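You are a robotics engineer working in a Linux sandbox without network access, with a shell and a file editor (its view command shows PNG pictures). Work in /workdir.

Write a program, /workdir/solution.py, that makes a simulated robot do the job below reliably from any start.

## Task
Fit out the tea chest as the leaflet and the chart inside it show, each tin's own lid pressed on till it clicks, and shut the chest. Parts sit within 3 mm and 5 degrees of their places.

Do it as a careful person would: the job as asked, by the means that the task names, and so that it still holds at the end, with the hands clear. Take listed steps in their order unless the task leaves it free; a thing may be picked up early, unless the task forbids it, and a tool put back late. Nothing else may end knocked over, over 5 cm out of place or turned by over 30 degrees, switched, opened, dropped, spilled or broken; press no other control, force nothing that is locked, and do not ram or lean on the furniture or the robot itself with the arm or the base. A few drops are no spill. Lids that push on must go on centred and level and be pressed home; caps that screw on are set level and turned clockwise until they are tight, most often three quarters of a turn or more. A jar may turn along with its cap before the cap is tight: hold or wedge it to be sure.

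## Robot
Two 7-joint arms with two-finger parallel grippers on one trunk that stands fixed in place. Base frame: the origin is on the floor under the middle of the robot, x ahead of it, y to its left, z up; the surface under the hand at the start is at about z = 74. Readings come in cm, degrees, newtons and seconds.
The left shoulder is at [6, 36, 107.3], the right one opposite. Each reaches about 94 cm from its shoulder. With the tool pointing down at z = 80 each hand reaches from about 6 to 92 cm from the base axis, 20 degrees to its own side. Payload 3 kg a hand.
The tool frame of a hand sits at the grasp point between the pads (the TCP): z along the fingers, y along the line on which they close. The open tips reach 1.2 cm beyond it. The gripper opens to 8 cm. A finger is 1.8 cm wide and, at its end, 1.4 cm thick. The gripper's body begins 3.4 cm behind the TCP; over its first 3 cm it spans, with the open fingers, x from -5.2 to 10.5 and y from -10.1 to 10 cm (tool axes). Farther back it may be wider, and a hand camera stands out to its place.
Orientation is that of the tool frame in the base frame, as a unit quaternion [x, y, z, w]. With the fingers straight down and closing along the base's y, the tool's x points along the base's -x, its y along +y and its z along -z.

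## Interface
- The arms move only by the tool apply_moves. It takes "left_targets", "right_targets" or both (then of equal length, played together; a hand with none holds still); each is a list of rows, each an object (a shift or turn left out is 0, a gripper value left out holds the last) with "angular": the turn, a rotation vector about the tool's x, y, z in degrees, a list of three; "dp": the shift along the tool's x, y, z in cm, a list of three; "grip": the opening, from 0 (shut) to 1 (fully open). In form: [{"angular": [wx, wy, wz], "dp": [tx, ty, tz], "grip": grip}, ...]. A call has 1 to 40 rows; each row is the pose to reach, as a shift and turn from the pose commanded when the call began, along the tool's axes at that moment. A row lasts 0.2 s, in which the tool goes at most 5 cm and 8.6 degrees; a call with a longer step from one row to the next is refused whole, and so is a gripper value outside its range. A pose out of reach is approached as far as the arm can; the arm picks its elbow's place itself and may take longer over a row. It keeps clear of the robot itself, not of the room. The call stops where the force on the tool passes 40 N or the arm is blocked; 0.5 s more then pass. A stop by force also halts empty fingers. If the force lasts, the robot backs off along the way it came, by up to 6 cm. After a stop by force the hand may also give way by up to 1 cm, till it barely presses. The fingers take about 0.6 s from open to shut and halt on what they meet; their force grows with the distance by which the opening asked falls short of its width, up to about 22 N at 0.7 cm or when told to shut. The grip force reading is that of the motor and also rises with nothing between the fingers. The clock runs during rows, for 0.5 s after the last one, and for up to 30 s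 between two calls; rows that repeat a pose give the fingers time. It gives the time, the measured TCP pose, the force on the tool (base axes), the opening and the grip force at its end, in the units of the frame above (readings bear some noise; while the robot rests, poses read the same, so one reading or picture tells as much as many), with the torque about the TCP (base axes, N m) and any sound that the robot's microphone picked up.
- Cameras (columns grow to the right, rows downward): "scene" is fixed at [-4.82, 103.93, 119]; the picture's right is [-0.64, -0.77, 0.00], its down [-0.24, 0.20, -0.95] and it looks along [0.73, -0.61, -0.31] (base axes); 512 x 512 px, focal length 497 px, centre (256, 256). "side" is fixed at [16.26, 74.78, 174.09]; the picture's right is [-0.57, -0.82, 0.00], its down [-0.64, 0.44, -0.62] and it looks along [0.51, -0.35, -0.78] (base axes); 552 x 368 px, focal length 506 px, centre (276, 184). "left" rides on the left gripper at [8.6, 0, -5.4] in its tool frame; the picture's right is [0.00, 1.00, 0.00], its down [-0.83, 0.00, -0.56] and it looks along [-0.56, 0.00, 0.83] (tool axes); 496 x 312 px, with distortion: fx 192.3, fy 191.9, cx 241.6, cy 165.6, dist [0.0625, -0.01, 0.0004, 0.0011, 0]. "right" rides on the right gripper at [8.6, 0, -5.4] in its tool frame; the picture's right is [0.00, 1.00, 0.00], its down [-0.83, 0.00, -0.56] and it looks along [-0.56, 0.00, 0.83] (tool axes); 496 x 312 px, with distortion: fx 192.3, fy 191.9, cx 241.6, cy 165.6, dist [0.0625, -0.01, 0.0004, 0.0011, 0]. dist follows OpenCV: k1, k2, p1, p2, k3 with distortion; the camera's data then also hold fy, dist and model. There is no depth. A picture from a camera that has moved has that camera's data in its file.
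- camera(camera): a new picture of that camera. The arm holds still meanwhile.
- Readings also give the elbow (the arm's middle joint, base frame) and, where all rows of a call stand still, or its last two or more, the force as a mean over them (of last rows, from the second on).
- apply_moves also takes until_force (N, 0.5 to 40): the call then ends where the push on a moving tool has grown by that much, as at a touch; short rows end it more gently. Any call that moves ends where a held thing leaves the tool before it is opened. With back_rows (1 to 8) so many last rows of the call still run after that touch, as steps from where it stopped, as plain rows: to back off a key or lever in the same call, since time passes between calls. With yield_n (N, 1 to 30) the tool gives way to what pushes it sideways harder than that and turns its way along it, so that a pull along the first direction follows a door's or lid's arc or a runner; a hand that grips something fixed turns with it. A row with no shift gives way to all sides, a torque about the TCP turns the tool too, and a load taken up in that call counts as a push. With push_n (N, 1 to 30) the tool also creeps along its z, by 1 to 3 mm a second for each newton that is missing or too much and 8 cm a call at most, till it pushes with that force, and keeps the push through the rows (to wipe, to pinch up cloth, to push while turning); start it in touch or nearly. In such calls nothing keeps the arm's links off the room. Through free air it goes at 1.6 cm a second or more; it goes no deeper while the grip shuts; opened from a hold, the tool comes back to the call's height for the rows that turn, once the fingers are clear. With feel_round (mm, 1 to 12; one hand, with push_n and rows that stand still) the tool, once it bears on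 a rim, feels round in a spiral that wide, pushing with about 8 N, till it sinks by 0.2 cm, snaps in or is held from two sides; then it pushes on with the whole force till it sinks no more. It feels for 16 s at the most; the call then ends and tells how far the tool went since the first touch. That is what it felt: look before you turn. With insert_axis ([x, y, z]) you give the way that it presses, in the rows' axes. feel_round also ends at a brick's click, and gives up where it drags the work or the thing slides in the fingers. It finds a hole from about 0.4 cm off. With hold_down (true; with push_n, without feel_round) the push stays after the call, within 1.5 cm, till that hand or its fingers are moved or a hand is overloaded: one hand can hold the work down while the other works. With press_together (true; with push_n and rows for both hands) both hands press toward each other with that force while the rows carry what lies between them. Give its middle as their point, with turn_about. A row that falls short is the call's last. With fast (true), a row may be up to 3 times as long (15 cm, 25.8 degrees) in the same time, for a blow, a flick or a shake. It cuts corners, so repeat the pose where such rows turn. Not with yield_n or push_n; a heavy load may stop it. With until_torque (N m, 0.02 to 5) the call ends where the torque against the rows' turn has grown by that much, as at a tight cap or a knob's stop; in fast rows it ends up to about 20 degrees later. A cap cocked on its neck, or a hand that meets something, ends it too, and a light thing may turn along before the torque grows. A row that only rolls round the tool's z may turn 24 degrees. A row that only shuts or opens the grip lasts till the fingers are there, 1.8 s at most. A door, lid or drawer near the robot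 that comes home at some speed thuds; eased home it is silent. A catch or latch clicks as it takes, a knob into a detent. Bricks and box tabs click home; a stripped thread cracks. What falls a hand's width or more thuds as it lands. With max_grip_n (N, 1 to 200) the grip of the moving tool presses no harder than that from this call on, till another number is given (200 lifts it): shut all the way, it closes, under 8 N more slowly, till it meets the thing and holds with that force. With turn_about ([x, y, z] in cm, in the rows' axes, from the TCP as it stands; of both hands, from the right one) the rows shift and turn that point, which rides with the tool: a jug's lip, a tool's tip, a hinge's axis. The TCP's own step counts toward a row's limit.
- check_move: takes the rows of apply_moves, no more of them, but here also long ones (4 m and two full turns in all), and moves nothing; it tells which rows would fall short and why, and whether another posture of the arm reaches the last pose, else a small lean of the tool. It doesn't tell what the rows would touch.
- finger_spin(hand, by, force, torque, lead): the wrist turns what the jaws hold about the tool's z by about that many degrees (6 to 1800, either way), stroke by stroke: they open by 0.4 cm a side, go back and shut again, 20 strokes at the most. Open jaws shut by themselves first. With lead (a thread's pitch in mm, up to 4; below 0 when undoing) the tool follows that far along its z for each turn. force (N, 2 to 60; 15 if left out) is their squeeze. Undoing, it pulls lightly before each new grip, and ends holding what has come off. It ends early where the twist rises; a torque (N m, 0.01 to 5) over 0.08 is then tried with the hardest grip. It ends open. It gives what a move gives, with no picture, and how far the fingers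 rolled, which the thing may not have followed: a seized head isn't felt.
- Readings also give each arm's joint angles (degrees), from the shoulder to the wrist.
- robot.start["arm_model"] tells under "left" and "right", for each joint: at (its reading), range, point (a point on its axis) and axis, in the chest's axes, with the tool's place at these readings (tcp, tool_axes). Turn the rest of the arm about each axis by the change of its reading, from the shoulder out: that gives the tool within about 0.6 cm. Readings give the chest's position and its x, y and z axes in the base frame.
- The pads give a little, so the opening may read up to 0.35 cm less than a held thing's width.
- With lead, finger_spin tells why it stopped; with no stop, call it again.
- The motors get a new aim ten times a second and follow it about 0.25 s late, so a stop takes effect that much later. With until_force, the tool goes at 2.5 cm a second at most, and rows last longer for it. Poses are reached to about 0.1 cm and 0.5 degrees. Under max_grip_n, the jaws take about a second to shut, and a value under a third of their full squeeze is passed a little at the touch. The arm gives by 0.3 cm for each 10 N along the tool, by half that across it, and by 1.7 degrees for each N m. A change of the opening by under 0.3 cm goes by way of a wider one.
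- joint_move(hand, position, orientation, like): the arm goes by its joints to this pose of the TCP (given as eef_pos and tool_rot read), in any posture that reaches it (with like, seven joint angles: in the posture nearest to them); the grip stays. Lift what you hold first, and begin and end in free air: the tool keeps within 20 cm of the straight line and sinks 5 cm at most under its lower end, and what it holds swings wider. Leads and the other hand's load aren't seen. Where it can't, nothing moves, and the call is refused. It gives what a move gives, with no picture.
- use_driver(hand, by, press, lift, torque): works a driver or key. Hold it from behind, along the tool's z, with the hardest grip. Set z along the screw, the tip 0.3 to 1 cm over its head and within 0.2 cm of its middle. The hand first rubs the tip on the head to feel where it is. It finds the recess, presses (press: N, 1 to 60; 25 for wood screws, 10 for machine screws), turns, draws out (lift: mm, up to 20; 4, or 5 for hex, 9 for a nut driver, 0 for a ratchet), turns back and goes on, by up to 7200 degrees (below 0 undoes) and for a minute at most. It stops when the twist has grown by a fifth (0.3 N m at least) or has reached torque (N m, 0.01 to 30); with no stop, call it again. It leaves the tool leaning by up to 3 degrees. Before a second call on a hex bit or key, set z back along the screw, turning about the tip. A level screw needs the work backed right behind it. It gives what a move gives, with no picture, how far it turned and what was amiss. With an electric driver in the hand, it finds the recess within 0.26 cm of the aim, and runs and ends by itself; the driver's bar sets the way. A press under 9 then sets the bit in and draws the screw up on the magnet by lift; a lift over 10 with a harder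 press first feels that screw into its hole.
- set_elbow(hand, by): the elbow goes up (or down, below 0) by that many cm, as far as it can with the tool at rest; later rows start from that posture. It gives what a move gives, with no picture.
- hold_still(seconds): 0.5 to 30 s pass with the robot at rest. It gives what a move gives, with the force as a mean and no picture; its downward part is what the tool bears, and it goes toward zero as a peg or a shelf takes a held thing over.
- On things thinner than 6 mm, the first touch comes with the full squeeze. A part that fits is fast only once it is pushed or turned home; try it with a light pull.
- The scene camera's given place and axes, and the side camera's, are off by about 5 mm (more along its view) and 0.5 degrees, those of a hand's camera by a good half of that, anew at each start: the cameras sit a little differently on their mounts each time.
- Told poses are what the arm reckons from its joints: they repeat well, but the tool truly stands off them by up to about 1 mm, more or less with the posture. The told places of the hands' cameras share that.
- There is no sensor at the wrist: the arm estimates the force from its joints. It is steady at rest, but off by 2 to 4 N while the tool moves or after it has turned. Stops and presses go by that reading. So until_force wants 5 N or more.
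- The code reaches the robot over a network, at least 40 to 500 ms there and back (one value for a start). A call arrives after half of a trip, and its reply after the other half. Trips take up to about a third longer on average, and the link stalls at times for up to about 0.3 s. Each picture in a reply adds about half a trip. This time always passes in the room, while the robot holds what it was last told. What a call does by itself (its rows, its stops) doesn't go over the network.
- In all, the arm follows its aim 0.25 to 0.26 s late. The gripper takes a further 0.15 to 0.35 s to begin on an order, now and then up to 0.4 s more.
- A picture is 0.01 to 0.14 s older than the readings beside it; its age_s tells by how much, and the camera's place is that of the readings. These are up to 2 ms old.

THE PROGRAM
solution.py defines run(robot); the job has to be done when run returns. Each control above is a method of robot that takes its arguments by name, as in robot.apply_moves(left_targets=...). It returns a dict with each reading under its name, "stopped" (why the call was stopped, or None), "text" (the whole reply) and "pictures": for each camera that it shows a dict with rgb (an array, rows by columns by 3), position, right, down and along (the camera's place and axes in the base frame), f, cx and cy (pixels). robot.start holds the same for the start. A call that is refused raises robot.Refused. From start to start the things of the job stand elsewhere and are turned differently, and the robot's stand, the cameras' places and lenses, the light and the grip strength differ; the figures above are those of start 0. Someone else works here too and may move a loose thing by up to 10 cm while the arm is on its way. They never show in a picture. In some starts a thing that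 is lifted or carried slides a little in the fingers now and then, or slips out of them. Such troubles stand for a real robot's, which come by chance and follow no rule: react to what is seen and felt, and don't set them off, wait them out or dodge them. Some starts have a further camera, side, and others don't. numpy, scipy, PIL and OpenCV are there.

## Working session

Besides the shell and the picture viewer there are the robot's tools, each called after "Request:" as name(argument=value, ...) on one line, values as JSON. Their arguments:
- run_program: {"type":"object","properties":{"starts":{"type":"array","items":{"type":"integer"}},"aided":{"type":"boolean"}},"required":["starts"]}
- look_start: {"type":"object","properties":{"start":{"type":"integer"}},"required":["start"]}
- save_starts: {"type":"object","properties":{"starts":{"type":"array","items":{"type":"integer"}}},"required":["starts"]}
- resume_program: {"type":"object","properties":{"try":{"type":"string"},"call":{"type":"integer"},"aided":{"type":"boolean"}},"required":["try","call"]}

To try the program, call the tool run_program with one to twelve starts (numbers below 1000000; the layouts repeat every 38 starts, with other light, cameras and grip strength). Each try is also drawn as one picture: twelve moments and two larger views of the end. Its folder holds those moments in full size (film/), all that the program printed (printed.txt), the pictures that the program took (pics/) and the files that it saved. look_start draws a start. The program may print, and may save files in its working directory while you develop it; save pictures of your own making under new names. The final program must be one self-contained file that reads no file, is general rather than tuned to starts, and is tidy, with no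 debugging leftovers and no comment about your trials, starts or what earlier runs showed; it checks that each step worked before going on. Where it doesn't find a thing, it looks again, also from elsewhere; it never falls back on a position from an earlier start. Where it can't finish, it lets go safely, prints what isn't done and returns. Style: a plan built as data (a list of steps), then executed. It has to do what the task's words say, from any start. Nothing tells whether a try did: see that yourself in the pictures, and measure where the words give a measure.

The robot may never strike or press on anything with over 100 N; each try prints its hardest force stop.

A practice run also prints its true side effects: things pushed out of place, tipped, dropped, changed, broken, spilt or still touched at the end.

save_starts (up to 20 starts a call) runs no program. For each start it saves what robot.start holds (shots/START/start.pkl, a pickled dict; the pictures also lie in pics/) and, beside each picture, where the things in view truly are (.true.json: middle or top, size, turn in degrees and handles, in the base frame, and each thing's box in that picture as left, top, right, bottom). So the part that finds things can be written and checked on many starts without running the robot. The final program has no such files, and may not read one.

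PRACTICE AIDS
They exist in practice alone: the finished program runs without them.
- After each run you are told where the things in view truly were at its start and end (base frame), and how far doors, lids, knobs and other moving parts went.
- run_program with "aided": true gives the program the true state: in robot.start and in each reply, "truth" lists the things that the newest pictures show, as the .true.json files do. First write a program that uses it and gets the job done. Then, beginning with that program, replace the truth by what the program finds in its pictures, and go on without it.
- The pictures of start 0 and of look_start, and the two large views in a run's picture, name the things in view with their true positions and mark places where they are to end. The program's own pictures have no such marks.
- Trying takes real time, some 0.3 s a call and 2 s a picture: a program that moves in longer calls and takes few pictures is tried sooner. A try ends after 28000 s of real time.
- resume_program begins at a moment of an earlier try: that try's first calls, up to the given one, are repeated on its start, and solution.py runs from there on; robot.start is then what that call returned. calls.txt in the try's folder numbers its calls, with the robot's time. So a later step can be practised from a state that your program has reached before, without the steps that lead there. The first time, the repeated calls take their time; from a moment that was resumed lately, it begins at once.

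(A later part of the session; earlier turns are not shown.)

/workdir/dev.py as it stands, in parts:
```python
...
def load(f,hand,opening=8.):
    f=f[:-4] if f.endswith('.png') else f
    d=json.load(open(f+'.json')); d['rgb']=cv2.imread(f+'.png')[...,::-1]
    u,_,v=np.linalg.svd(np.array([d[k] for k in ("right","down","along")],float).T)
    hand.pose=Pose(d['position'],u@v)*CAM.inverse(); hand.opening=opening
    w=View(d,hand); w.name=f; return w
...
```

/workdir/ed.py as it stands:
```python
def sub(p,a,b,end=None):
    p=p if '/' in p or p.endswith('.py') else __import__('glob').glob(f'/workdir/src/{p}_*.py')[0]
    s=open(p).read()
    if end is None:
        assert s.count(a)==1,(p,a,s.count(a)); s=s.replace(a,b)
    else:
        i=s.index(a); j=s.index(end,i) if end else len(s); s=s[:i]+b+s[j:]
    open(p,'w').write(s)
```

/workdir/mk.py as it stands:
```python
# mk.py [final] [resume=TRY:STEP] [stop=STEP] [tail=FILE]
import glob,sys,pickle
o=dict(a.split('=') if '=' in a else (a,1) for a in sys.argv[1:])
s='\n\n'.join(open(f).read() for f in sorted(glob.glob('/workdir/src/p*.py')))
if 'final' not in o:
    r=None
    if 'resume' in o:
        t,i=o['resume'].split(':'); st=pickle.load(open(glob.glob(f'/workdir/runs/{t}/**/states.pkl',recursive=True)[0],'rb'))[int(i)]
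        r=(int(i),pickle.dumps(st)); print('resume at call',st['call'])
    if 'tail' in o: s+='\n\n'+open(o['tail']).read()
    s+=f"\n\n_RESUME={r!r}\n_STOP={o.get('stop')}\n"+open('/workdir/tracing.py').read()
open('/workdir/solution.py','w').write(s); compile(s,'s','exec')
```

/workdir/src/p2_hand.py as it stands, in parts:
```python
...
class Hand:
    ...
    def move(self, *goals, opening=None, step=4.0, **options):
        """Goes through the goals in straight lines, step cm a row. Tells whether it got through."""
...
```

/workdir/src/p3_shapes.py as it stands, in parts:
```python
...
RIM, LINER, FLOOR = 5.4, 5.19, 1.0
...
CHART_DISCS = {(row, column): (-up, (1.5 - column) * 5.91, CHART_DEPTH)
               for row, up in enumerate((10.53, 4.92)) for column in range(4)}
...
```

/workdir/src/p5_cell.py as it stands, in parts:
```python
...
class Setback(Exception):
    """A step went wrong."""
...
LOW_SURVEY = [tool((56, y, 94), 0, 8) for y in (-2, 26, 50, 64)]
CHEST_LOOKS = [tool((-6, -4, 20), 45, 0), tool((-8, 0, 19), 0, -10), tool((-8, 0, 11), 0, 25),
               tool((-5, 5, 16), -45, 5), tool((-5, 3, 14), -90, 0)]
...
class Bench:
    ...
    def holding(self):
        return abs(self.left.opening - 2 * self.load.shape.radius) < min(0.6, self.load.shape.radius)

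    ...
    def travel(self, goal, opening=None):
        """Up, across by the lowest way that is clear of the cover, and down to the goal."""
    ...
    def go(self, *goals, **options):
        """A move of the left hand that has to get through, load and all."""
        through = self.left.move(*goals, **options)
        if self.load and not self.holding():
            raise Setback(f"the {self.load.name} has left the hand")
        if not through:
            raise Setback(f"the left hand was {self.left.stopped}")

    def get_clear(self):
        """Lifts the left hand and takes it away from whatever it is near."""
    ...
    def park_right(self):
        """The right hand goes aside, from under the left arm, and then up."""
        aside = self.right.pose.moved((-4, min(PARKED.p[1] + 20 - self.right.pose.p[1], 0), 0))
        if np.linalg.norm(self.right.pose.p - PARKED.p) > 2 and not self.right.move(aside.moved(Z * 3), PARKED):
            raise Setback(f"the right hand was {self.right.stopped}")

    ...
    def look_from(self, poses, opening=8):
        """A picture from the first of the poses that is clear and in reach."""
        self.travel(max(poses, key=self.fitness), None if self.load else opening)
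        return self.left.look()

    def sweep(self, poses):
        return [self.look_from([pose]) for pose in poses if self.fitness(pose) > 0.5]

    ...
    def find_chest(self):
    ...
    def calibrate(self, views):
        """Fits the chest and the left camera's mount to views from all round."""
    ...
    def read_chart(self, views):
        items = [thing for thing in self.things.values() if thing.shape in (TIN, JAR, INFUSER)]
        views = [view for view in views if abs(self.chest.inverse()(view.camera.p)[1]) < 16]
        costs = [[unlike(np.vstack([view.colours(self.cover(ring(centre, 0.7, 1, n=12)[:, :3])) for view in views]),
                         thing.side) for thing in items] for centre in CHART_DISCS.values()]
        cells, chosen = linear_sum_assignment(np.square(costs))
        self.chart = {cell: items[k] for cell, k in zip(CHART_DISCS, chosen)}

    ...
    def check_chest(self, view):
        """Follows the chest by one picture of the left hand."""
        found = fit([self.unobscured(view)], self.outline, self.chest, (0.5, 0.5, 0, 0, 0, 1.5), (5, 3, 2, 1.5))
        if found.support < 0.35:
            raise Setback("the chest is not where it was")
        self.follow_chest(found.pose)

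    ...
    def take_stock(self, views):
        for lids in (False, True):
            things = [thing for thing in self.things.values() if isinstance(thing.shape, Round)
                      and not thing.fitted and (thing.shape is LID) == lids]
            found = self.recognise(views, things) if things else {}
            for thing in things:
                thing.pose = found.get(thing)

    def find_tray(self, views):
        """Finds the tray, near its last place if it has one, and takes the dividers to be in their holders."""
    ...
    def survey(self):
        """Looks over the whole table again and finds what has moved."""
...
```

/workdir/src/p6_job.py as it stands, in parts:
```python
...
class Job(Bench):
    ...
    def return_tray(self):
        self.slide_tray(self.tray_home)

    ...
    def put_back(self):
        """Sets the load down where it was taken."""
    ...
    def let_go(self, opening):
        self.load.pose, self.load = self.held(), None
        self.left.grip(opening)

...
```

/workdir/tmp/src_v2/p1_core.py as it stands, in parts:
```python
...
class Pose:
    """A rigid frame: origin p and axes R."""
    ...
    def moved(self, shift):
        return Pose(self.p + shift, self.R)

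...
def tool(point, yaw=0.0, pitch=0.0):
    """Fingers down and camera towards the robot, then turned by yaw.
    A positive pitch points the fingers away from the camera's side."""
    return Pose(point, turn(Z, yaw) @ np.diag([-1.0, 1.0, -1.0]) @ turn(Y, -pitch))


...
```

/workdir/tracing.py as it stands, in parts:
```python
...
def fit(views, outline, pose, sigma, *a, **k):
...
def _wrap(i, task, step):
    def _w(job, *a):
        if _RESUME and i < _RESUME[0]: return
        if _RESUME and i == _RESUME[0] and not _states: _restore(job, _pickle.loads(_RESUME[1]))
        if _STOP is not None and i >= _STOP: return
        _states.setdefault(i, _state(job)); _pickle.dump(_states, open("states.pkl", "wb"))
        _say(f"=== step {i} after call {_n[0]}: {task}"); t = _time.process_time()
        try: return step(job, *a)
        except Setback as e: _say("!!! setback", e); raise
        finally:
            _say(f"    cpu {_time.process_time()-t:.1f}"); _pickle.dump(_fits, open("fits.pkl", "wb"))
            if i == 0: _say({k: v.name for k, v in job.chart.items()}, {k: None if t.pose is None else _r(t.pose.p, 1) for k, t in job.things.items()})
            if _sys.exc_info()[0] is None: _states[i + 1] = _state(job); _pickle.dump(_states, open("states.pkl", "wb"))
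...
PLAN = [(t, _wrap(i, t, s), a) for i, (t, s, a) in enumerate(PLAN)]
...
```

```bash
cd /workdir; python - <<'EOF'
from ed import sub
sub('p5','    def calibrate(self, views):','''    def calibrate(self, views):
        """Fits the chest and the left camera's mount to views from all round and to a touch on the chest's floor."""
        hand, views = self.left, list(views)
        for pose in CHEST_LOOKS:
            views.append(self.look_from([self.chest * pose]))
            self.chest = fit(views, self.outline, self.chest, (1, 1, 0.3, 0, 0, 3), (8, 6, 4, 3), calibrate=True).pose
            self.check_chest(views[-1])
        self.travel(self.chest * tool((-1, 0, RIM + 3)), opening=0.5)
        self.go(self.chest * tool((-1, 0, FLOOR + 2.2)), step=0.5, until_force=GUARD)
        if hand.move(hand.pose.moved(Z * -2), step=0.15, until_force=5):
            raise Setback("the chest's floor is not to be felt")
        self.chest = self.chest.moved(Z * (hand.pose.p[2] - 1.2 - FLOOR - self.table))
        found = fit(views, self.outline, self.chest, (1, 1, 0, 0, 0, 3), (3, 2, 1.5), calibrate=True)
        self.chest = found.pose
        if found.support < 0.65:
            raise Setback("the views of the chest don't agree")
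        return views

''','    def read_chart')
sub('p6','''GUARD = 7           # the push (N) at which a careful move ends
''','')
sub('p5','''CARRY = 8.6     # height over the table of the lowest point of a travelling hand and its load
''','''CARRY = 8.6     # height over the table of the lowest point of a travelling hand and its load
GUARD = 7       # the push (N) at which a careful move ends
''')
sub('p6','''        views = self.find_chest()
        self.read_chart(self.calibrate(views))
        views += self.sweep(LOW_SURVEY)
        self.find_tray(views)
        self.take_stock(views)
''','''        self.left.mount = Pose()
        views = self.find_chest()
        chart = self.read_chart(self.calibrate(views))
        views += self.sweep(LOW_SURVEY)
        self.find_tray(views)
        self.take_stock(views)
        self.chart = chart
''')
sub('p5','''        self.chart = {cell: items[k] for cell, k in zip(CHART_DISCS, chosen)}''','''        return {cell: items[k] for cell, k in zip(CHART_DISCS, chosen)}''')
sub('p6','    def recover(self, afresh):','''    def stand_back(self, empty_handed):
        """Gets both hands clear. With empty_handed, what is held is put back where it was taken."""
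        if self.load and not self.holding():
            self.load.pose, self.load = self.load.pose if self.load.fitted else None, None
        if self.load and self.load.fitted:
            self.let_go(self.left.opening + 0.8)
        if self.chest:
            self.get_clear()
        self.park_right()
        if self.load and empty_handed:
            self.put_back()

    def recover(self, afresh):
        self.stand_back(afresh)
        if self.chart:
            self.survey()

    def wind_up(self):
        """Leaves unfinished work with empty hands, and the tray where it was."""
        self.stand_back(True)
        if self.tray and np.linalg.norm(self.tray.p - self.tray_home.p) > 3:
            self.return_tray()

''','    # ---- the tray')
sub('p9','''            print("Not done:", "; ".join(task for task, _, _ in PLAN[done:]))
            return
''','''            print("Not done:", "; ".join(task for task, _, _ in PLAN[done:]))
            try:
                job.wind_up()
            except Setback as trouble:
                print(f"Trying to wind up: {trouble}.")
            return
''')
EOF
sed -i 's/if i == 0: _say({k: v.name for k, v in job.chart.items()}, /if i == 0: _say({k: v.name for k, v in job.chart.items()}); _say(/' tracing.py
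python mk.py stop=3
```

```text
(no output)
```

Request:
run_program(starts=[23,13])

```text
start 23: the program ran to its end; ended at 303 s after 166 calls; force stops 0; side effects: none; picture: runs/020_start23/film.png
truly, at the start (base frame, cm): tea chest middle [72.7, 28.4, 76.7], turned -108.0 degrees; long divider middle [87.4, -4.3, 76.9], turned -91.0 degrees; short divider middle [82.6, 3.4, 76.9], turned -91.0 degrees; short divider middle [82.2, -11.6, 76.9], turned -91.0 degrees; short divider middle [77.4, -4.0, 76.9], turned -91.0 degrees; green tea tin middle [73.0, 49.4, 78.0], turned -104.0 degrees; red tea tin middle [64.0, 66.6, 78.0], turned -90.0 degrees; yellow tea tin middle [82.0, 58.0, 78.0], turned -76.0 degrees; blue tea tin middle [64.0, 49.4, 78.0], turned -104.0 degrees; white tea tin middle [73.0, 66.6, 78.0], turned -90.0 degrees; purple tea tin middle [64.0, 58.0, 78.0], turned -76.0 degrees; tea infuser middle [82.0, 66.6, 78.2], turned 180.0 degrees; small honey jar middle [73.0, 58.0, 78.1], turned -90.0 degrees; green tin lid middle [70.7, -3.9, 75.6], turned 179.0 degrees; red tin lid middle [61.9, -12.9, 75.6], turned 179.0 degrees; yellow tin lid middle [62.4, 5.5, 75.6], turned 179.0 degrees
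truly, at the end (base frame, cm): tea chest middle [72.6, 28.3, 76.7], turned -107.0 degrees; long divider middle [72.6, 28.3, 77.0], turned -107.0 degrees; short divider middle [69.2, -0.6, 76.9], turned -91.0 degrees; short divider middle [69.0, -15.6, 76.9], turned -91.0 degrees; short divider middle [64.1, -8.0, 76.9], turned -91.0 degrees; green tea tin middle [73.0, 49.4, 78.0], turned -104.0 degrees; red tea tin middle [64.0, 66.6, 78.0], turned -90.0 degrees; yellow tea tin middle [82.0, 58.0, 78.0], turned -76.0 degrees; blue tea tin middle [64.0, 49.4, 78.0], turned -104.0 degrees; white tea tin middle [73.0, 66.6, 78.0], turned -90.0 degrees; purple tea tin middle [64.0, 58.0, 78.0], turned -76.0 degrees; tea infuser middle [82.0, 66.6, 78.2], turned 180.0 degrees; small honey jar middle [73.0, 58.0, 78.1], turned -90.0 degrees; green tin lid middle [57.4, -7.8, 75.6], turned 179.0 degrees; red tin lid middle [48.6, -16.8, 75.6], turned 179.0 degrees; yellow tin lid middle [49.0, 1.6, 75.6], turned 179.0 degrees
Trying to fit the long divider: the long divider missed its grooves.
Trying to fit the long divider: the long divider missed its grooves.
Trying to fit the long divider: the long divider missed its grooves.
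The tea chest is fitted out and shut.

start 13: the program ran to its end; ended at 204 s after 99 calls; force stops 0; side effects: none; picture: runs/020_start13/film.png
truly, at the start (base frame, cm): tea chest middle [69.2, 27.2, 76.7], turned -113.0 degrees; long divider middle [87.5, -4.5, 76.9], turned -90.0 degrees; short divider middle [82.5, 3.0, 76.9], turned -90.0 degrees; short divider middle [82.5, -12.0, 76.9], turned -90.0 degrees; short divider middle [77.5, -4.5, 76.9], turned -90.0 degrees; green tea tin middle [73.0, 49.4, 78.0], turned -104.0 degrees; red tea tin middle [64.0, 66.6, 78.0], turned -90.0 degrees; yellow tea tin middle [82.0, 58.0, 78.0], turned -76.0 degrees; blue tea tin middle [64.0, 49.4, 78.0], turned -104.0 degrees; white tea tin middle [73.0, 66.6, 78.0], turned -90.0 degrees; purple tea tin middle [64.0, 58.0, 78.0], turned -76.0 degrees; tea infuser middle [82.0, 66.6, 78.2], turned 180.0 degrees; small honey jar middle [73.0, 58.0, 78.1], turned -90.0 degrees; green tin lid middle [70.8, -4.5, 75.6], turned 180.0 degrees; red tin lid middle [62.2, -13.7, 75.6], turned 180.0 degrees; yellow tin lid middle [62.2, 4.7, 75.6], turned 180.0 degrees
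truly, at the end (base frame, cm): tea chest middle [76.9, 26.1, 76.7], turned -122.0 degrees; long divider middle [76.9, 26.1, 77.0], turned -122.0 degrees; short divider middle [69.0, -1.1, 76.9], turned -91.0 degrees; short divider middle [68.9, -16.1, 76.9], turned -91.0 degrees; short divider middle [63.9, -8.5, 76.9], turned -91.0 degrees; green tea tin middle [73.0, 49.4, 78.0], turned -104.0 degrees; red tea tin middle [64.0, 66.6, 78.0], turned -90.0 degrees; yellow tea tin middle [82.0, 58.0, 78.0], turned -76.0 degrees; blue tea tin middle [64.0, 49.4, 78.0], turned -104.0 degrees; white tea tin middle [73.0, 66.6, 78.0], turned -90.0 degrees; purple tea tin middle [64.0, 58.0, 78.0], turned -76.0 degrees; tea infuser middle [82.0, 66.6, 78.2], turned 180.0 degrees; small honey jar middle [73.0, 58.0, 78.1], turned -90.0 degrees; green tin lid middle [57.3, -8.4, 75.6], turned 179.0 degrees; red tin lid middle [48.6, -17.6, 75.6], turned 179.0 degrees; yellow tin lid middle [48.7, 0.8, 75.6], turned 180.0 degrees
Trying to find the chest and the parts, and read the chart: the chest is not where it was.
Trying to fit the long divider: the long divider missed its grooves.
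The tea chest is fitted out and shut.
```

```bash
cd /workdir; sed -n '/=== step 2/,$p' runs/020_start23/log.txt | grep -v "survey<\|sweep<\|<sweep" | cut -c1-200 | head -90
```

```text
=== step 2 after call 41: fit the long divider
 42 l travel<look_from<take_divider n5  p[70.5, -4.3, 87.0] c[7.76, -31.73, 13.0] h-41 F[0.2, -0.5, -0.9] w8.0   
 43 l look look_from<take_divider<fit_divider
      fit#21 take_divider<fit_divider [43] d[-0.27, 0.03, 0.0] r[0.0, 0.0, 0.1] -> [74.08, -8.3, 74.86] -1.3 s0.68 n76 
 44 l travel<look_from<take_divider n8  p[74.2, -6.6, 81.8] c[11.99, -32.82, 7.84] h-91 F[-0.4, 0.0, -2.7] w2.85   
 45 l look look_from<take_divider<fit_divider
      fit#22 take_divider<fit_divider [43, 45] d[-0.0, -0.0, 0.0] r[0.0, 0.0, 0.0] -> [74.08, -8.3, 74.86] -1.3 s0.79 n161 
 46 l take_divider<fit_divider n1  p[74.0, -6.6, 80.9] c[11.82, -32.78, 6.91] h-91 F[1.3, 0.3, -3.3] w2.85   
 47 l pick<take_divider<fit_divider n6 {'until_force': 7} p[74.1, -6.6, 78.3] c[11.91, -32.77, 4.32] h-91 F[0.1, -0.6, 1.2] w2.85   
 48 l grip<pick<take_divider n1  p[74.2, -6.6, 78.3] c[12.01, -32.79, 4.32] h-91 F[0.9, -1.4, 1.5] w0.55   
 49 l pick<take_divider<fit_divider n3  p[74.2, -6.6, 80.3] c[11.96, -32.74, 6.3] h-91 F[-1.0, -0.7, -0.2] w0.55   
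 50 l travel<fit_divider n17  p[72.3, 30.2, 83.6] c[-0.95, 1.72, 9.6] h-108 F[0.0, -0.2, -0.2] w0.55   
 51 r fit_divider n14  p[56.2, 27.2, 85.3] c[-15.34, -5.94, 11.35] h-3 F[-0.5, 1.8, 3.2] w0.0 : [26.2, -12.41, 117.2]  
 52 l look watch_divider<fit_divider
 53 r look watch_divider<fit_divider
      fit#23 check_chest<watch_divider<fit_divider [52] d[0.07, -0.25, 0.0] r[0.0, 0.0, 0.5] -> [72.63, 28.0, 73.96] -17.1 s0.71 n73 
      fit#24 watch_divider<fit_divider [53] d[0.0, 0.0, 0.0] r[0.0, 0.0, 0.0] -> [72.63, 28.0, 73.96] -17.1 s0.82 n116 mount [-0.48, 0.01, -0.48] [0.08, -0.03, -0.06]
      fit#25 check_load<watch_divider<fit_divider [52, 53] d[-0.01, -0.01, -0.01] r[-0.0, 0.1, -0.0] -> [72.13, 29.97, 83.64] 72.2 s0.74 n110 
   in hand [-0.26, -0.06, -0.01] [0.0, -0.1, 0.2] 0.74 110
 54 l fit_divider n2  p[73.1, 29.7, 83.4] c[-0.02, 1.77, 9.48] h-107 F[-0.7, -0.7, 0.7] w0.55   
 55 l settle<fit_divider n1  p[73.2, 29.8, 83.5] c[0.04, 1.87, 9.56] h-107 F[0.1, -0.8, 0.5] w0.55   
 56 l fit_divider n22 {'until_force': 14} p[73.3, 30.0, 81.8] c[0.03, 2.08, 7.83] h-107 F[1.4, 4.4, 1.8] w0.55   
 57 l look watch_divider<fit_divider
 58 r look watch_divider<fit_divider
      fit#26 check_chest<watch_divider<fit_divider [57] d[-0.01, -0.05, 0.0] r[0.0, 0.0, 0.1] -> [72.61, 27.96, 73.96] -17.0 s0.71 n60 
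      fit#27 watch_divider<fit_divider [58] d[0.0, 0.0, 0.0] r[0.0, 0.0, 0.0] -> [72.61, 27.96, 73.96] -17.0 s0.81 n137 mount [-0.61, 0.04, -0.53] [0.2, 0.16, -0.07]
      fit#28 check_load<watch_divider<fit_divider [57, 58] d[0.0, -0.01, 0.02] r[-0.1, -0.1, -0.0] -> [73.2, 29.86, 81.78] 72.8 s0.77 n131 
   in hand [-0.14, -0.04, 0.04] [-0.2, -2.4, 0.3] 0.77 131
!!! setback the long divider missed its grooves
    cpu 1.0
 59 l get_clear<stand_back<recover n4  p[73.2, 29.8, 85.6] c[0.04, 1.94, 11.69] h-107 F[0.4, -0.3, -1.8] w0.55   
 60 l get_clear<stand_back<recover n2  p[71.2, 29.8, 85.6] c[-1.87, 1.33, 11.66] h-107 F[0.6, -0.4, -1.6] w0.55   
 61 r park_right<stand_back<recover n15  p[40.0, -18.1, 104.9] c[-17.7, -53.53, 30.94] h0 F[0.0, 2.7, 0.5] w0.0 : [-1.4, -37.9, 139.09]  
=== step 2 after call 69: fit the long divider
 70 l travel<fit_divider n16  p[72.3, 30.3, 83.6] c[-0.94, 1.88, 9.68] h-107 F[0.4, -0.3, -0.3] w0.55   
 71 r fit_divider n14  p[56.4, 26.9, 84.7] c[-15.09, -6.13, 10.73] h-3 F[-1.8, 2.7, 1.5] w0.0 : [26.2, -12.29, 117.0]  
 72 l look watch_divider<fit_divider
 73 r look watch_divider<fit_divider
      fit#30 check_chest<watch_divider<fit_divider [72] d[0.05, -0.26, 0.0] r[0.0, 0.0, 0.4] -> [72.58, 27.97, 73.96] -17.1 s0.65 n66 
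      fit#31 watch_divider<fit_divider [73] d[0.0, 0.0, 0.0] r[0.0, 0.0, 0.0] -> [72.58, 27.97, 73.96] -17.1 s0.81 n125 mount [-0.62, 0.01, -0.48] [0.19, 0.17, 0.01]
      fit#32 check_load<watch_divider<fit_divider [72, 73] d[0.01, -0.02, 0.01] r[0.0, -0.2, 0.1] -> [72.19, 30.34, 83.53] 72.6 s0.77 n103 
   in hand [0.03, -0.09, 0.1] [0.1, -2.2, 0.7] 0.77 103
 74 l fit_divider n2  p[73.2, 29.8, 83.5] c[0.04, 1.92, 9.51] h-107 F[0.0, 0.1, -1.2] w0.55   
 75 l settle<fit_divider n1  p[73.2, 29.8, 83.6] c[0.08, 1.93, 9.59] h-106 F[0.4, 0.5, -0.8] w0.55   
 76 l fit_divider n22 {'until_force': 14} p[73.3, 29.9, 81.9] c[0.09, 2.07, 7.9] h-107 F[-0.5, 2.4, 2.6] w0.55   
 77 l look watch_divider<fit_divider
 78 r look watch_divider<fit_divider
      fit#33 check_chest<watch_divider<fit_divider [77] d[0.01, -0.06, 0.0] r[0.0, 0.0, 0.4] -> [72.58, 27.91, 73.96] -16.7 s0.57 n46 
      fit#34 watch_divider<fit_divider [78] d[0.0, 0.0, 0.0] r[0.0, 0.0, 0.0] -> [72.58, 27.91, 73.96] -16.7 s0.84 n138 mount [-0.75, 0.02, -0.47] [0.18, 0.31, -0.15]
      fit#35 check_load<watch_divider<fit_divider [77, 78] d[0.0, -0.0, 0.0] r[-0.0, 0.0, -0.1] -> [73.24, 29.84, 81.95] 73.9 s0.84 n130 
   in hand [-0.1, -0.01, -0.07] [-0.2, -2.8, -0.6] 0.84 130
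!!! setback the long divider missed its grooves
    cpu 0.7
 79 l get_clear<stand_back<recover n5  p[73.2, 29.8, 85.7] c[0.08, 1.95, 11.75] h-107 F[-1.1, -0.6, -1.1] w0.55   
 80 l get_clear<stand_back<recover n2  p[71.3, 29.8, 85.7] c[-1.81, 1.44, 11.74] h-107 F[-1.3, -0.8, 0.4] w0.55   
 81 r park_right<stand_back<recover n15  p[40.1, -18.0, 104.8] c[-17.91, -53.33, 30.89] h0 F[-0.3, 2.3, 2.9] w0.0 : [-1.21, -37.8, 139.08]  
 82 l travel<put_back<stand_back n17  p[74.3, -6.6, 81.3] c[11.6, -32.6, 7.31] h-92 F[-1.4, -0.1, -0.3] w0.55   
 83 l settle<put_back<stand_back n1  p[74.3, -6.7, 81.0] c[11.57, -32.63, 7.0] h-91 F[-1.4, -0.1, 0.5] w0.55   
 84 l settle<put_back<stand_back n1  p[74.1, -6.7, 80.8] c[11.39, -32.68, 6.87] h-92 F[-1.2, -0.6, 0.4] w0.55   
 85 l put_back<stand_back<recover n10 {'until_force': 7} p[74.2, -6.7, 78.3] c[11.55, -32.68, 4.31] h-91 F[-1.7, -1.3, 3.9] w0.55   
 86 l grip<let_go<put_back n1  p[74.2, -6.7, 78.3] c[11.54, -32.71, 4.31] h-91 F[-0.8, 0.5, 0.0] w2.15   
 87 l put_back<stand_back<recover n3  p[74.3, -6.5, 80.9] c[11.52, -32.48, 6.94] h-91 F[-0.3, 0.0, -1.6] w2.15   
=== step 2 after call 103: fit the long divider
104 l travel<look_from<take_divider n18  p[70.1, -4.0, 86.6] c[7.31, -31.49, 12.61] h-42 F[-0.7, 0.7, 1.1] w8.0   
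105 l look look_from<take_divider<fit_divider
      fit#41 take_divider<fit_divider [105] d[-0.02, -0.15, 0.0] r[0.0, 0.0, 0.3] -> [74.09, -8.42, 74.86] -1.1 s0.68 n73 
106 l travel<look_from<take_divider n8  p[74.1, -6.7, 81.8] c[11.91, -32.89, 7.84] h-91 F[0.9, 0.2, -0.1] w2.76   
107 l look look_from<take_divider<fit_divider
      fit#42 take_divider<fit_divider [105, 107] d[-0.03, -0.01, 0.0] r[0.0, 0.0, 0.1] -> [74.06, -8.43, 74.86] -1.1 s0.75 n150 
108 l take_divider<fit_divider n1  p[74.1, -6.8, 80.8] c[11.95, -32.96, 6.84] h-91 F[0.1, 0.6, 1.0] w2.76   
109 l pick<take_divider<fit_divider n5 {'until_force': 7} p[74.0, -6.7, 78.4] c[11.84, -32.88, 4.4] h-91 F[0.0, 0.2, -1.1] w2.76   
110 l grip<pick<take_divider n1  p[74.1, -6.7, 78.4] c[11.93, -32.84, 4.48] h-91 F[2.6, 0.3, -0.3] w0.55   
111 l pick<take_divider<fit_divider n3  p[74.1, -6.6, 80.4] c[11.87, -32.83, 6.39] h-91 F[-0.6, -0.2, -2.0] w0.55   
112 l travel<fit_divider n17  p[72.0, 30.1, 83.7] c[-1.17, 1.64, 9.71] h-107 F[0.5, -0.6, -1.9] w0.55   
113 r fit_divider n14  p[56.6, 26.8, 84.8] c[-14.82, -6.11, 10.79] h-3 F[-0.4, 2.1, 2.8] w0.0 : [26.29, -12.29, 116.81]  
114 l look watch_divider<fit_divider
115 r look watch_divider<fit_divider
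      fit#43 check_chest<watch_divider<fit_divider [114] d[0.06, -0.24, 0.0] r[0.0, 0.0, 0.4] -> [72.6, 27.98, 73.96] -17.1 s0.64 n69 
      fit#44 watch_divider<fit_divider [115] d[0.0, 0.0, 0.0] r[0.0, 0.0, 0.0] -> [72.6, 27.98, 73.96] -17.1 s0.81 n128 mount [-0.67, 0.01, -0.44] [0.11, 0.25, 0.0]
      fit#45 check_load<watch_divider<fit_divider [114, 115] d[-0.0, 0.0, -0.0] r[-0.1, -0.0, 0.0] -> [71.92, 30.01, 83.73] 72.2 s0.79 n115 
   in hand [-0.15, -0.03, -0.03] [-0.1, -0.1, 0.5] 0.79 115
116 l fit_divider n2  p[73.2, 29.7, 83.7] c[0.04, 1.84, 9.76] h-107 F[-0.1, -1.2, -0.7] w0.55   
117 l settle<fit_divider n1  p[73.2, 29.8, 83.7] c[-0.0, 1.91, 9.71] h-107 F[0.1, -1.0, -2.0] w0.55   
118 l fit_divider n22 {'until_force': 14} p[73.2, 30.0, 82.0] c[0.03, 2.08, 7.99] h-107 F[1.3, 5.1, 1.7] w0.55   
119 l look watch_divider<fit_divider
120 r look watch_divider<fit_divider
      fit#46 check_chest<watch_divider<fit_divider [119] d[-0.01, 0.0, 0.0] r[0.0, 0.0, 0.2] -> [72.6, 27.98, 73.96] -16.9 s0.68 n59 
      fit#47 watch_divider<fit_divider [120] d[0.0, 0.0, 0.0] r[0.0, 0.0, 0.0] -> [72.6, 27.98, 73.96] -16.9 s0.81 n135 mount [-0.68, 0.02, -0.46] [0.15, 0.31, -0.05]
      fit#48 check_load<watch_divider<fit_divider [119, 120] d[0.0, -0.0, -0.02] r[-0.0, 0.1, 0.1] -> [73.17, 29.9, 82.0] 72.8 s0.79 n131 
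   in hand [-0.09, -0.05, -0.03] [-0.2, -2.9, 0.1] 0.79 131
```

```bash
cd /workdir; cat runs/020_start13/log.txt | grep -v "survey<\|sweep<\|<sweep" | cut -c1-200 | sed -n '14,125p'
```

```text
      fit#3 search_chest<find_chest<look_round [3, 5, 7, 9] d[-0.16, 0.03, 0.48] r[0.0, 0.0, 1.1] -> [81.2, 22.09, 74.48] -22.9 s0.34 n308 
      fit#4 find_chest<look_round [3, 5, 7, 9] d[-0.12, 0.21, 0.01] r[0.0, 0.0, 0.1] -> [68.96, 27.15, 74.22] -22.5 s0.86 n1003 mount [0.1, -0.08, -0.04] [-0.08, 0.2, -0.1]
 10 l travel<look_from<calibrate n6  p[61.9, 25.8, 94.3] c[-5.99, -3.95, 20.12] h22 F[-1.1, -0.4, 1.7] w8.0   
 11 l look look_from<calibrate<look_round
      fit#5 calibrate<look_round [3, 5, 7, 9, 11] d[0.36, 0.16, -0.04] r[0.0, 0.0, 0.0] -> [69.36, 27.17, 74.18] -22.5 s0.85 n1257 mount [0.13, 0.26, 0.18] [-0.1, 0.19, -0.1]
      fit#6 check_chest<calibrate<look_round [11] d[-0.0, -0.0, 0.0] r[0.0, 0.0, 0.0] -> [69.36, 27.16, 74.18] -22.5 s0.82 n257 
 12 l travel<look_from<calibrate n6  p[61.9, 30.2, 93.2] c[-8.03, 0.01, 18.99] h-23 F[-0.7, -1.5, 0.4] w8.0   
 13 l look look_from<calibrate<look_round
      fit#7 calibrate<look_round [3, 5, 7, 9, 11, 13] d[0.03, 0.04, -0.01] r[0.0, 0.0, -0.0] -> [69.41, 27.19, 74.17] -22.6 s0.85 n1446 mount [0.12, 0.28, 0.21] [-0.11, 0.21, -0.1]
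      fit#8 check_chest<calibrate<look_round [13] d[-0.0, 0.01, 0.0] r[0.0, 0.0, -0.1] -> [69.4, 27.2, 74.17] -22.6 s0.89 n191 
 14 l travel<look_from<calibrate n5  p[62.1, 30.1, 85.2] c[-7.9, -0.1, 11.04] h-22 F[-0.4, -0.8, 1.7] w8.0   
 15 l look look_from<calibrate<look_round
      fit#9 calibrate<look_round [3, 5, 7, 9, 11, 13, 15] d[-0.01, 0.07, -0.29] r[0.0, 0.0, 0.1] -> [69.42, 27.26, 73.88] -22.6 s0.76 n1490 mount [0.19, 0.14, 0.47] [-0.15, 0.23, -0.1]
      fit#10 check_chest<calibrate<look_round [15] d[-0.05, 0.09, 0.0] r[0.0, 0.0, 0.3] -> [69.41, 27.36, 73.88] -22.2 s0.16 n44 
!!! setback the chest is not where it was
    cpu 2.9
{}
{'long divider': None, 'first short divider': None, 'second short divider': None, 'third short divider': None, 'green tin': None, 'red tin': None, 'yellow tin': None, 'blue tin': None, 'white tin': No
 16 l get_clear<stand_back<recover n4  p[62.0, 30.2, 89.1] c[-7.95, -0.1, 15.25] h-22 F[-0.1, 0.1, 1.3] w8.0   
=== step 0 after call 16: find the chest and the parts, and read the chart
 17 r find_chest<look_round n1  p[40.0, -18.0, 105.0] c[-9.82, -53.06, 31.17] h0 F[1.4, 1.0, 1.5] w8.0 : [-0.49, -38.9, 139.19]  
 18 l find_chest<look_round n8  p[62.2, 58.0, 103.1] c[-18.42, 25.6, 29.19] h-0 F[1.0, -0.6, 0.1] w8.0   
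 19 l look find_chest<look_round
 20 l find_chest<look_round n5  p[62.0, 40.1, 102.9] c[-11.74, 9.01, 29.06] h-0 F[0.3, -0.1, 0.5] w8.0   
 21 l look find_chest<look_round
 22 l find_chest<look_round n5  p[62.0, 22.0, 103.0] c[-4.82, -7.69, 29.16] h0 F[-0.3, -0.4, 1.2] w8.0   
 23 l look find_chest<look_round
 24 l find_chest<look_round n5  p[62.0, 4.1, 103.0] c[2.07, -24.25, 29.15] h0 F[0.4, -0.5, 1.2] w8.0   
 25 l look find_chest<look_round
      fit#11 search_chest<find_chest<look_round [19, 21, 23, 25] d[-0.12, 0.06, 0.0] r[0.0, 0.0, 0.7] -> [76.94, 25.78, 73.88] -32.3 s0.71 n757 
      fit#12 search_chest<find_chest<look_round [19, 21, 23, 25] d[0.12, 0.14, 0.0] r[0.0, 0.0, 0.9] -> [73.84, 27.72, 73.88] -32.1 s0.25 n274 
      fit#13 search_chest<find_chest<look_round [19, 21, 23, 25] d[0.04, -0.04, 0.0] r[0.0, 0.0, 0.6] -> [80.35, 23.61, 73.88] -32.4 s0.25 n243 
      fit#14 search_chest<find_chest<look_round [19, 21, 23, 25] d[0.51, -0.38, 0.0] r[0.0, 0.0, -0.1] -> [65.18, -3.38, 73.88] -0.1 s0.31 n243 
      fit#15 find_chest<look_round [19, 21, 23, 25] d[-0.1, 0.04, 0.02] r[0.0, 0.0, 0.2] -> [76.87, 25.87, 73.9] -32.1 s0.87 n915 mount [-0.04, 0.07, 0.31] [0.04, 0.25, -0.06]
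 26 l travel<look_from<calibrate n7  p[69.7, 25.4, 93.8] c[-5.87, -4.19, 19.93] h13 F[0.2, -0.8, 0.6] w8.0   
 27 l look look_from<calibrate<look_round
      fit#16 calibrate<look_round [19, 21, 23, 25, 27] d[0.0, 0.3, 0.06] r[0.0, 0.0, -0.0] -> [77.03, 26.13, 73.96] -32.1 s0.85 n1149 mount [0.27, 0.17, 0.38] [-0.07, 0.17, -0.05]
      fit#17 check_chest<calibrate<look_round [27] d[0.0, -0.01, 0.0] r[0.0, 0.0, 0.0] -> [77.03, 26.12, 73.96] -32.1 s0.81 n237 
 28 l travel<look_from<calibrate n6  p[70.3, 30.4, 93.0] c[-7.94, 0.05, 19.07] h-32 F[0.9, -1.2, 0.7] w8.0   
 29 l look look_from<calibrate<look_round
      fit#18 calibrate<look_round [19, 21, 23, 25, 27, 29] d[0.04, -0.03, 0.02] r[0.0, 0.0, -0.1] -> [77.05, 26.07, 73.97] -32.1 s0.85 n1335 mount [0.2, 0.15, 0.37] [-0.14, 0.19, -0.05]
      fit#19 check_chest<calibrate<look_round [29] d[0.0, 0.0, 0.0] r[0.0, 0.0, -0.0] -> [77.05, 26.07, 73.97] -32.2 s0.89 n191 
 30 l travel<look_from<calibrate n5  p[70.3, 30.4, 84.9] c[-8.02, 0.03, 10.9] h-32 F[-0.2, 0.5, 1.8] w8.0   
 31 l look look_from<calibrate<look_round
      fit#20 calibrate<look_round [19, 21, 23, 25, 27, 29, 31] d[-0.02, -0.02, 0.08] r[0.0, 0.0, 0.0] -> [77.02, 26.06, 74.05] -32.2 s0.84 n1549 mount [0.2, 0.16, 0.29] [-0.14, 0.18, -0.04]
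      fit#21 check_chest<calibrate<look_round [31] d[0.0, -0.01, 0.0] r[0.0, 0.0, -0.1] -> [77.02, 26.05, 74.05] -32.2 s0.82 n219 
 32 l travel<look_from<calibrate n7  p[75.4, 33.0, 90.1] c[-5.06, 5.01, 16.04] h-77 F[0.9, -0.8, 0.8] w8.0   
 33 l look look_from<calibrate<look_round
      fit#22 calibrate<look_round [19, 21, 23, 25, 27, 29, 31, 33] d[0.02, -0.02, 0.0] r[0.0, 0.0, 0.1] -> [77.03, 26.02, 74.05] -32.2 s0.83 n1725 mount [0.15, 0.17, 0.29] [-0.13, 0.19, -0.04]
      fit#23 check_chest<calibrate<look_round [33] d[0.02, 0.01, 0.0] r[0.0, 0.0, -0.1] -> [77.05, 26.02, 74.05] -32.3 s0.75 n183 
 34 l travel<look_from<calibrate n6  p[74.4, 31.2, 88.0] c[-5.0, 3.0, 13.97] h-122 F[0.0, 0.4, 0.8] w8.0   
 35 l look look_from<calibrate<look_round
      fit#24 calibrate<look_round [19, 21, 23, 25, 27, 29, 31, 33, 35] d[-0.03, -0.0, -0.02] r[0.0, 0.0, 0.1] -> [77.02, 26.03, 74.04] -32.2 s0.83 n1823 mount [0.14, 0.15, 0.3] [-0.15, 0.21, -0.04]
      fit#25 check_chest<calibrate<look_round [35] d[-0.01, 0.04, 0.0] r[0.0, 0.0, -0.3] -> [77.03, 26.07, 74.04] -32.5 s0.74 n95 
 36 l travel<calibrate<look_round n13  p[76.2, 26.6, 82.4] c[-1.0, -0.04, 8.36] h-32 F[0.3, -0.4, 0.5] w0.42   
 37 l calibrate<look_round n11 {'until_force': 7} p[76.2, 26.6, 77.3] c[-0.95, 0.04, 3.27] h-33 F[0.1, -0.4, 1.7] w0.42   
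 38 l calibrate<look_round n14 {'until_force': 5} p[76.3, 26.6, 76.2] c[-0.94, 0.04, 2.16] h-33 F[-1.4, 0.3, 0.3] w0.42  stopped in row 10 (left hand): F 
      fit#26 calibrate<look_round [19, 21, 23, 25, 27, 29, 31, 33, 35] d[0.01, -0.03, 0.0] r[0.0, 0.0, 0.3] -> [77.03, 26.04, 74.0] -32.2 s0.83 n1836 mount [0.15, 0.11, 0.33] [-0.2, 0.21, -0.04]
      fit#27 find_tray<look_round [19, 21, 23, 25, 40, 42, 44, 46] d[0.01, -0.14, 0.0] r[0.0, 0.0, -0.1] -> [74.01, -4.47, 74.0] -0.1 s0.68 n1287 
      fit#28 find_tray<look_round [19, 21, 23, 25, 40, 42, 44, 46] d[-0.05, -0.12, 0.0] r[0.0, 0.0, 0.0] -> [68.95, -4.45, 74.0] 0.0 s0.44 n850 
      fit#29 find_tray<look_round [19, 21, 23, 25, 40, 42, 44, 46] d[-0.37, -0.12, 0.0] r[0.0, 0.0, -0.2] -> [70.63, -4.45, 74.0] -0.2 s0.35 n687 
      fit#30 find_tray<look_round [19, 21, 23, 25, 40, 42, 44, 46] d[0.01, -0.12, 0.0] r[0.0, 0.0, 0.1] -> [75.01, 56.54, 74.0] 0.1 s0.30 n774 
    cpu 9.3
{(0, 0): 'green tin', (0, 1): 'red tin', (0, 2): 'yellow tin', (0, 3): 'infuser', (1, 0): 'blue tin', (1, 1): 'white tin', (1, 2): 'purple tin', (1, 3): 'honey jar'}
{'long divider': [87.7, -4.5, 74.9], 'first short divider': [77.7, -4.5, 74.9], 'second short divider': [82.7, 3.0, 74.9], 'third short divider': [82.7, -12.0, 74.9], 'green tin': [73.2, 49.4, 74.9], 
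=== step 1 after call 46: draw the tray of dividers within reach
 47 l travel<slide_tray<draw_tray n9  p[70.9, 34.9, 92.0] c[-9.93, 4.24, 18.02] h-72 F[-0.9, 0.6, -0.6] w8.0   
 48 r slide_tray<draw_tray n16  p[77.7, -7.1, 80.1] c[18.26, -27.67, 6.13] h90 F[-0.7, -0.2, 4.1] w3.26 : [35.91, -26.0, 115.9]  
 49 r settle<slide_tray<draw_tray n1  p[77.7, -7.0, 79.8] c[18.16, -27.66, 5.8] h90 F[-0.4, -1.4, 3.0] w3.26 : [35.91, -25.9, 115.71]  
 50 r settle<slide_tray<draw_tray n1  p[77.8, -7.1, 79.7] c[18.28, -27.69, 5.71] h90 F[0.2, -1.4, 4.0] w3.26 : [35.89, -26.0, 115.6]  
 51 r slide_tray<draw_tray n7 {'until_force': 7} p[77.7, -7.0, 76.5] c[18.19, -27.64, 2.54] h90 F[0.1, 0.5, -1.2] w3.26 : [36.2, -25.3, 113.49]  
 52 r grip<slide_tray<draw_tray n1  p[77.6, -7.0, 76.5] c[18.12, -27.68, 2.53] h90 F[-2.6, -0.1, -1.3] w2.28 : [36.2, -25.3, 113.49]  
 53 r slide_tray<draw_tray n20  p[63.8, -11.0, 76.5] c[8.6, -38.41, 2.51] h90 F[2.7, -0.2, -1.6] w2.28 : [31.48, -27.51, 125.9]  
 54 r grip<slide_tray<draw_tray n1  p[63.8, -11.1, 76.4] c[8.59, -38.51, 2.39] h90 F[0.8, -0.3, -1.7] w3.28 : [31.5, -27.5, 125.8]  
 55 r slide_tray<draw_tray n17  p[39.9, -18.0, 104.8] c[-8.0, -57.05, 30.84] h-1 F[-0.3, 2.6, -4.2] w3.28 : [-1.59, -37.51, 138.99]  
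 56 l travel<look_from<slide_tray n11  p[55.0, -2.4, 93.9] c[-3.49, -35.79, 19.88] h-25 F[0.6, -0.4, -2.0] w8.0   
 57 l look look_from<slide_tray<draw_tray
      fit#31 slide_tray<draw_tray [57] d[0.39, -0.09, 0.0] r[0.0, 0.0, -0.4] -> [60.57, -8.5, 74.0] -0.5 s0.78 n107 
    cpu 0.7
=== step 2 after call 57: fit the long divider
 58 l travel<look_from<take_divider n5  p[70.3, -4.5, 86.9] c[10.59, -29.4, 12.88] h-41 F[-0.3, -0.2, -1.2] w8.0   
 59 l look look_from<take_divider<fit_divider
      fit#32 take_divider<fit_divider [59] d[-0.28, -0.03, 0.0] r[0.0, 0.0, -0.0] -> [74.02, -8.65, 74.9] -0.5 s0.83 n92 
 60 l travel<look_from<take_divider n8  p[74.1, -7.1, 81.9] c[15.12, -29.59, 7.94] h-90 F[-0.2, 1.7, -0.7] w2.84   
 61 l look look_from<take_divider<fit_divider
      fit#33 take_divider<fit_divider [59, 61] d[0.0, 0.0, 0.0] r[0.0, 0.0, 0.0] -> [74.02, -8.65, 74.9] -0.5 s0.87 n174 
 62 l take_divider<fit_divider n1  p[73.9, -7.0, 80.8] c[14.98, -29.63, 6.81] h-90 F[0.1, 1.1, -0.7] w2.84   
 63 l pick<take_divider<fit_divider n5 {'until_force': 7} p[74.1, -6.9, 78.4] c[15.12, -29.45, 4.39] h-90 F[-1.0, -0.8, 1.5] w2.84   
 64 l grip<pick<take_divider n1  p[74.1, -6.9, 78.4] c[15.06, -29.44, 4.37] h-91 F[-2.9, -0.6, 1.0] w0.54   
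 65 l pick<take_divider<fit_divider n3  p[74.2, -6.9, 80.4] c[15.16, -29.42, 6.36] h-90 F[-1.1, -1.3, -0.5] w0.54   
 66 l travel<fit_divider n17  p[77.2, 28.0, 83.9] c[-0.88, 1.81, 9.92] h-122 F[-0.9, -0.2, 0.7] w0.56   
 67 r fit_divider n15  p[60.3, 27.8, 85.4] c[-15.08, -7.37, 11.4] h-17 F[-0.1, 1.6, -4.1] w0.0 : [24.89, -9.4, 105.41]  ['right hand out of reach, approached as far as the arm can: row 15 (row 15: the
 68 l look watch_divider<fit_divider
 69 r look watch_divider<fit_divider
      fit#34 check_chest<watch_divider<fit_divider [68] d[0.06, -0.12, 0.0] r[0.0, 0.0, -0.0] -> [77.01, 25.91, 74.0] -32.2 s0.94 n104 
      fit#35 watch_divider<fit_divider [69] d[0.0, 0.0, 0.0] r[0.0, 0.0, 0.0] -> [77.01, 25.91, 74.0] -32.2 s0.91 n134 mount [0.11, 0.09, 0.33] [0.07, -0.05, -0.3]
      fit#36 check_load<watch_divider<fit_divider [68, 69] d[0.0, 0.0, 0.0] r[-0.0, -0.0, -0.0] -> [77.28, 28.03, 83.96] 58.0 s0.76 n109 
   in hand [0.0, 0.03, -0.04] [-0.1, 0.2, 0.0] 0.76 109
 70 l fit_divider n2  p[77.8, 27.4, 83.6] c[-0.13, 1.66, 9.57] h-123 F[-1.7, -0.9, 0.4] w0.56   
 71 l settle<fit_divider n1  p[78.0, 27.4, 83.7] c[0.02, 1.81, 9.66] h-123 F[-1.7, 0.5, -0.1] w0.56   
 72 l settle<fit_divider n1  p[78.0, 27.4, 83.6] c[0.01, 1.8, 9.64] h-122 F[-1.9, 0.1, -0.3] w0.56   
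 73 l fit_divider n22 {'until_force': 14} p[78.0, 27.4, 82.6] c[0.05, 1.82, 8.59] h-122 F[-0.3, -3.0, 1.7] w0.54  stopped in row 22 (left hand): F 
 74 l look watch_divider<fit_divider
 75 r look watch_divider<fit_divider
      fit#37 check_chest<watch_divider<fit_divider [74] d[-0.04, 0.07, 0.0] r[0.0, 0.0, -0.1] -> [77.01, 25.99, 74.0] -32.3 s0.79 n70 
      fit#38 watch_divider<fit_divider [75] d[0.0, 0.0, 0.0] r[0.0, 0.0, 0.0] -> [77.01, 25.99, 74.0] -32.3 s0.91 n126 mount [0.2, 0.09, 0.31] [0.12, -0.07, -0.27]
      fit#39 check_load<watch_divider<fit_divider [74, 75] d[-0.02, 0.01, 0.01] r[-0.1, 0.0, 0.0] -> [78.1, 27.35, 82.72] 57.9 s0.80 n134 
   in hand [-0.05, 0.1, -0.12] [-0.0, 0.7, -0.1] 0.8 134
!!! setback the long divider missed its grooves
    cpu 1.0
 76 l get_clear<stand_back<recover n4  p[78.0, 27.6, 86.5] c[0.0, 1.93, 12.49] h-122 F[0.8, 0.0, -1.6] w0.56   
 77 l get_clear<stand_back<recover n2  p[76.6, 29.0, 86.5] c[-1.99, 2.32, 12.49] h-122 F[-0.1, -1.3, -1.0] w0.56   
```

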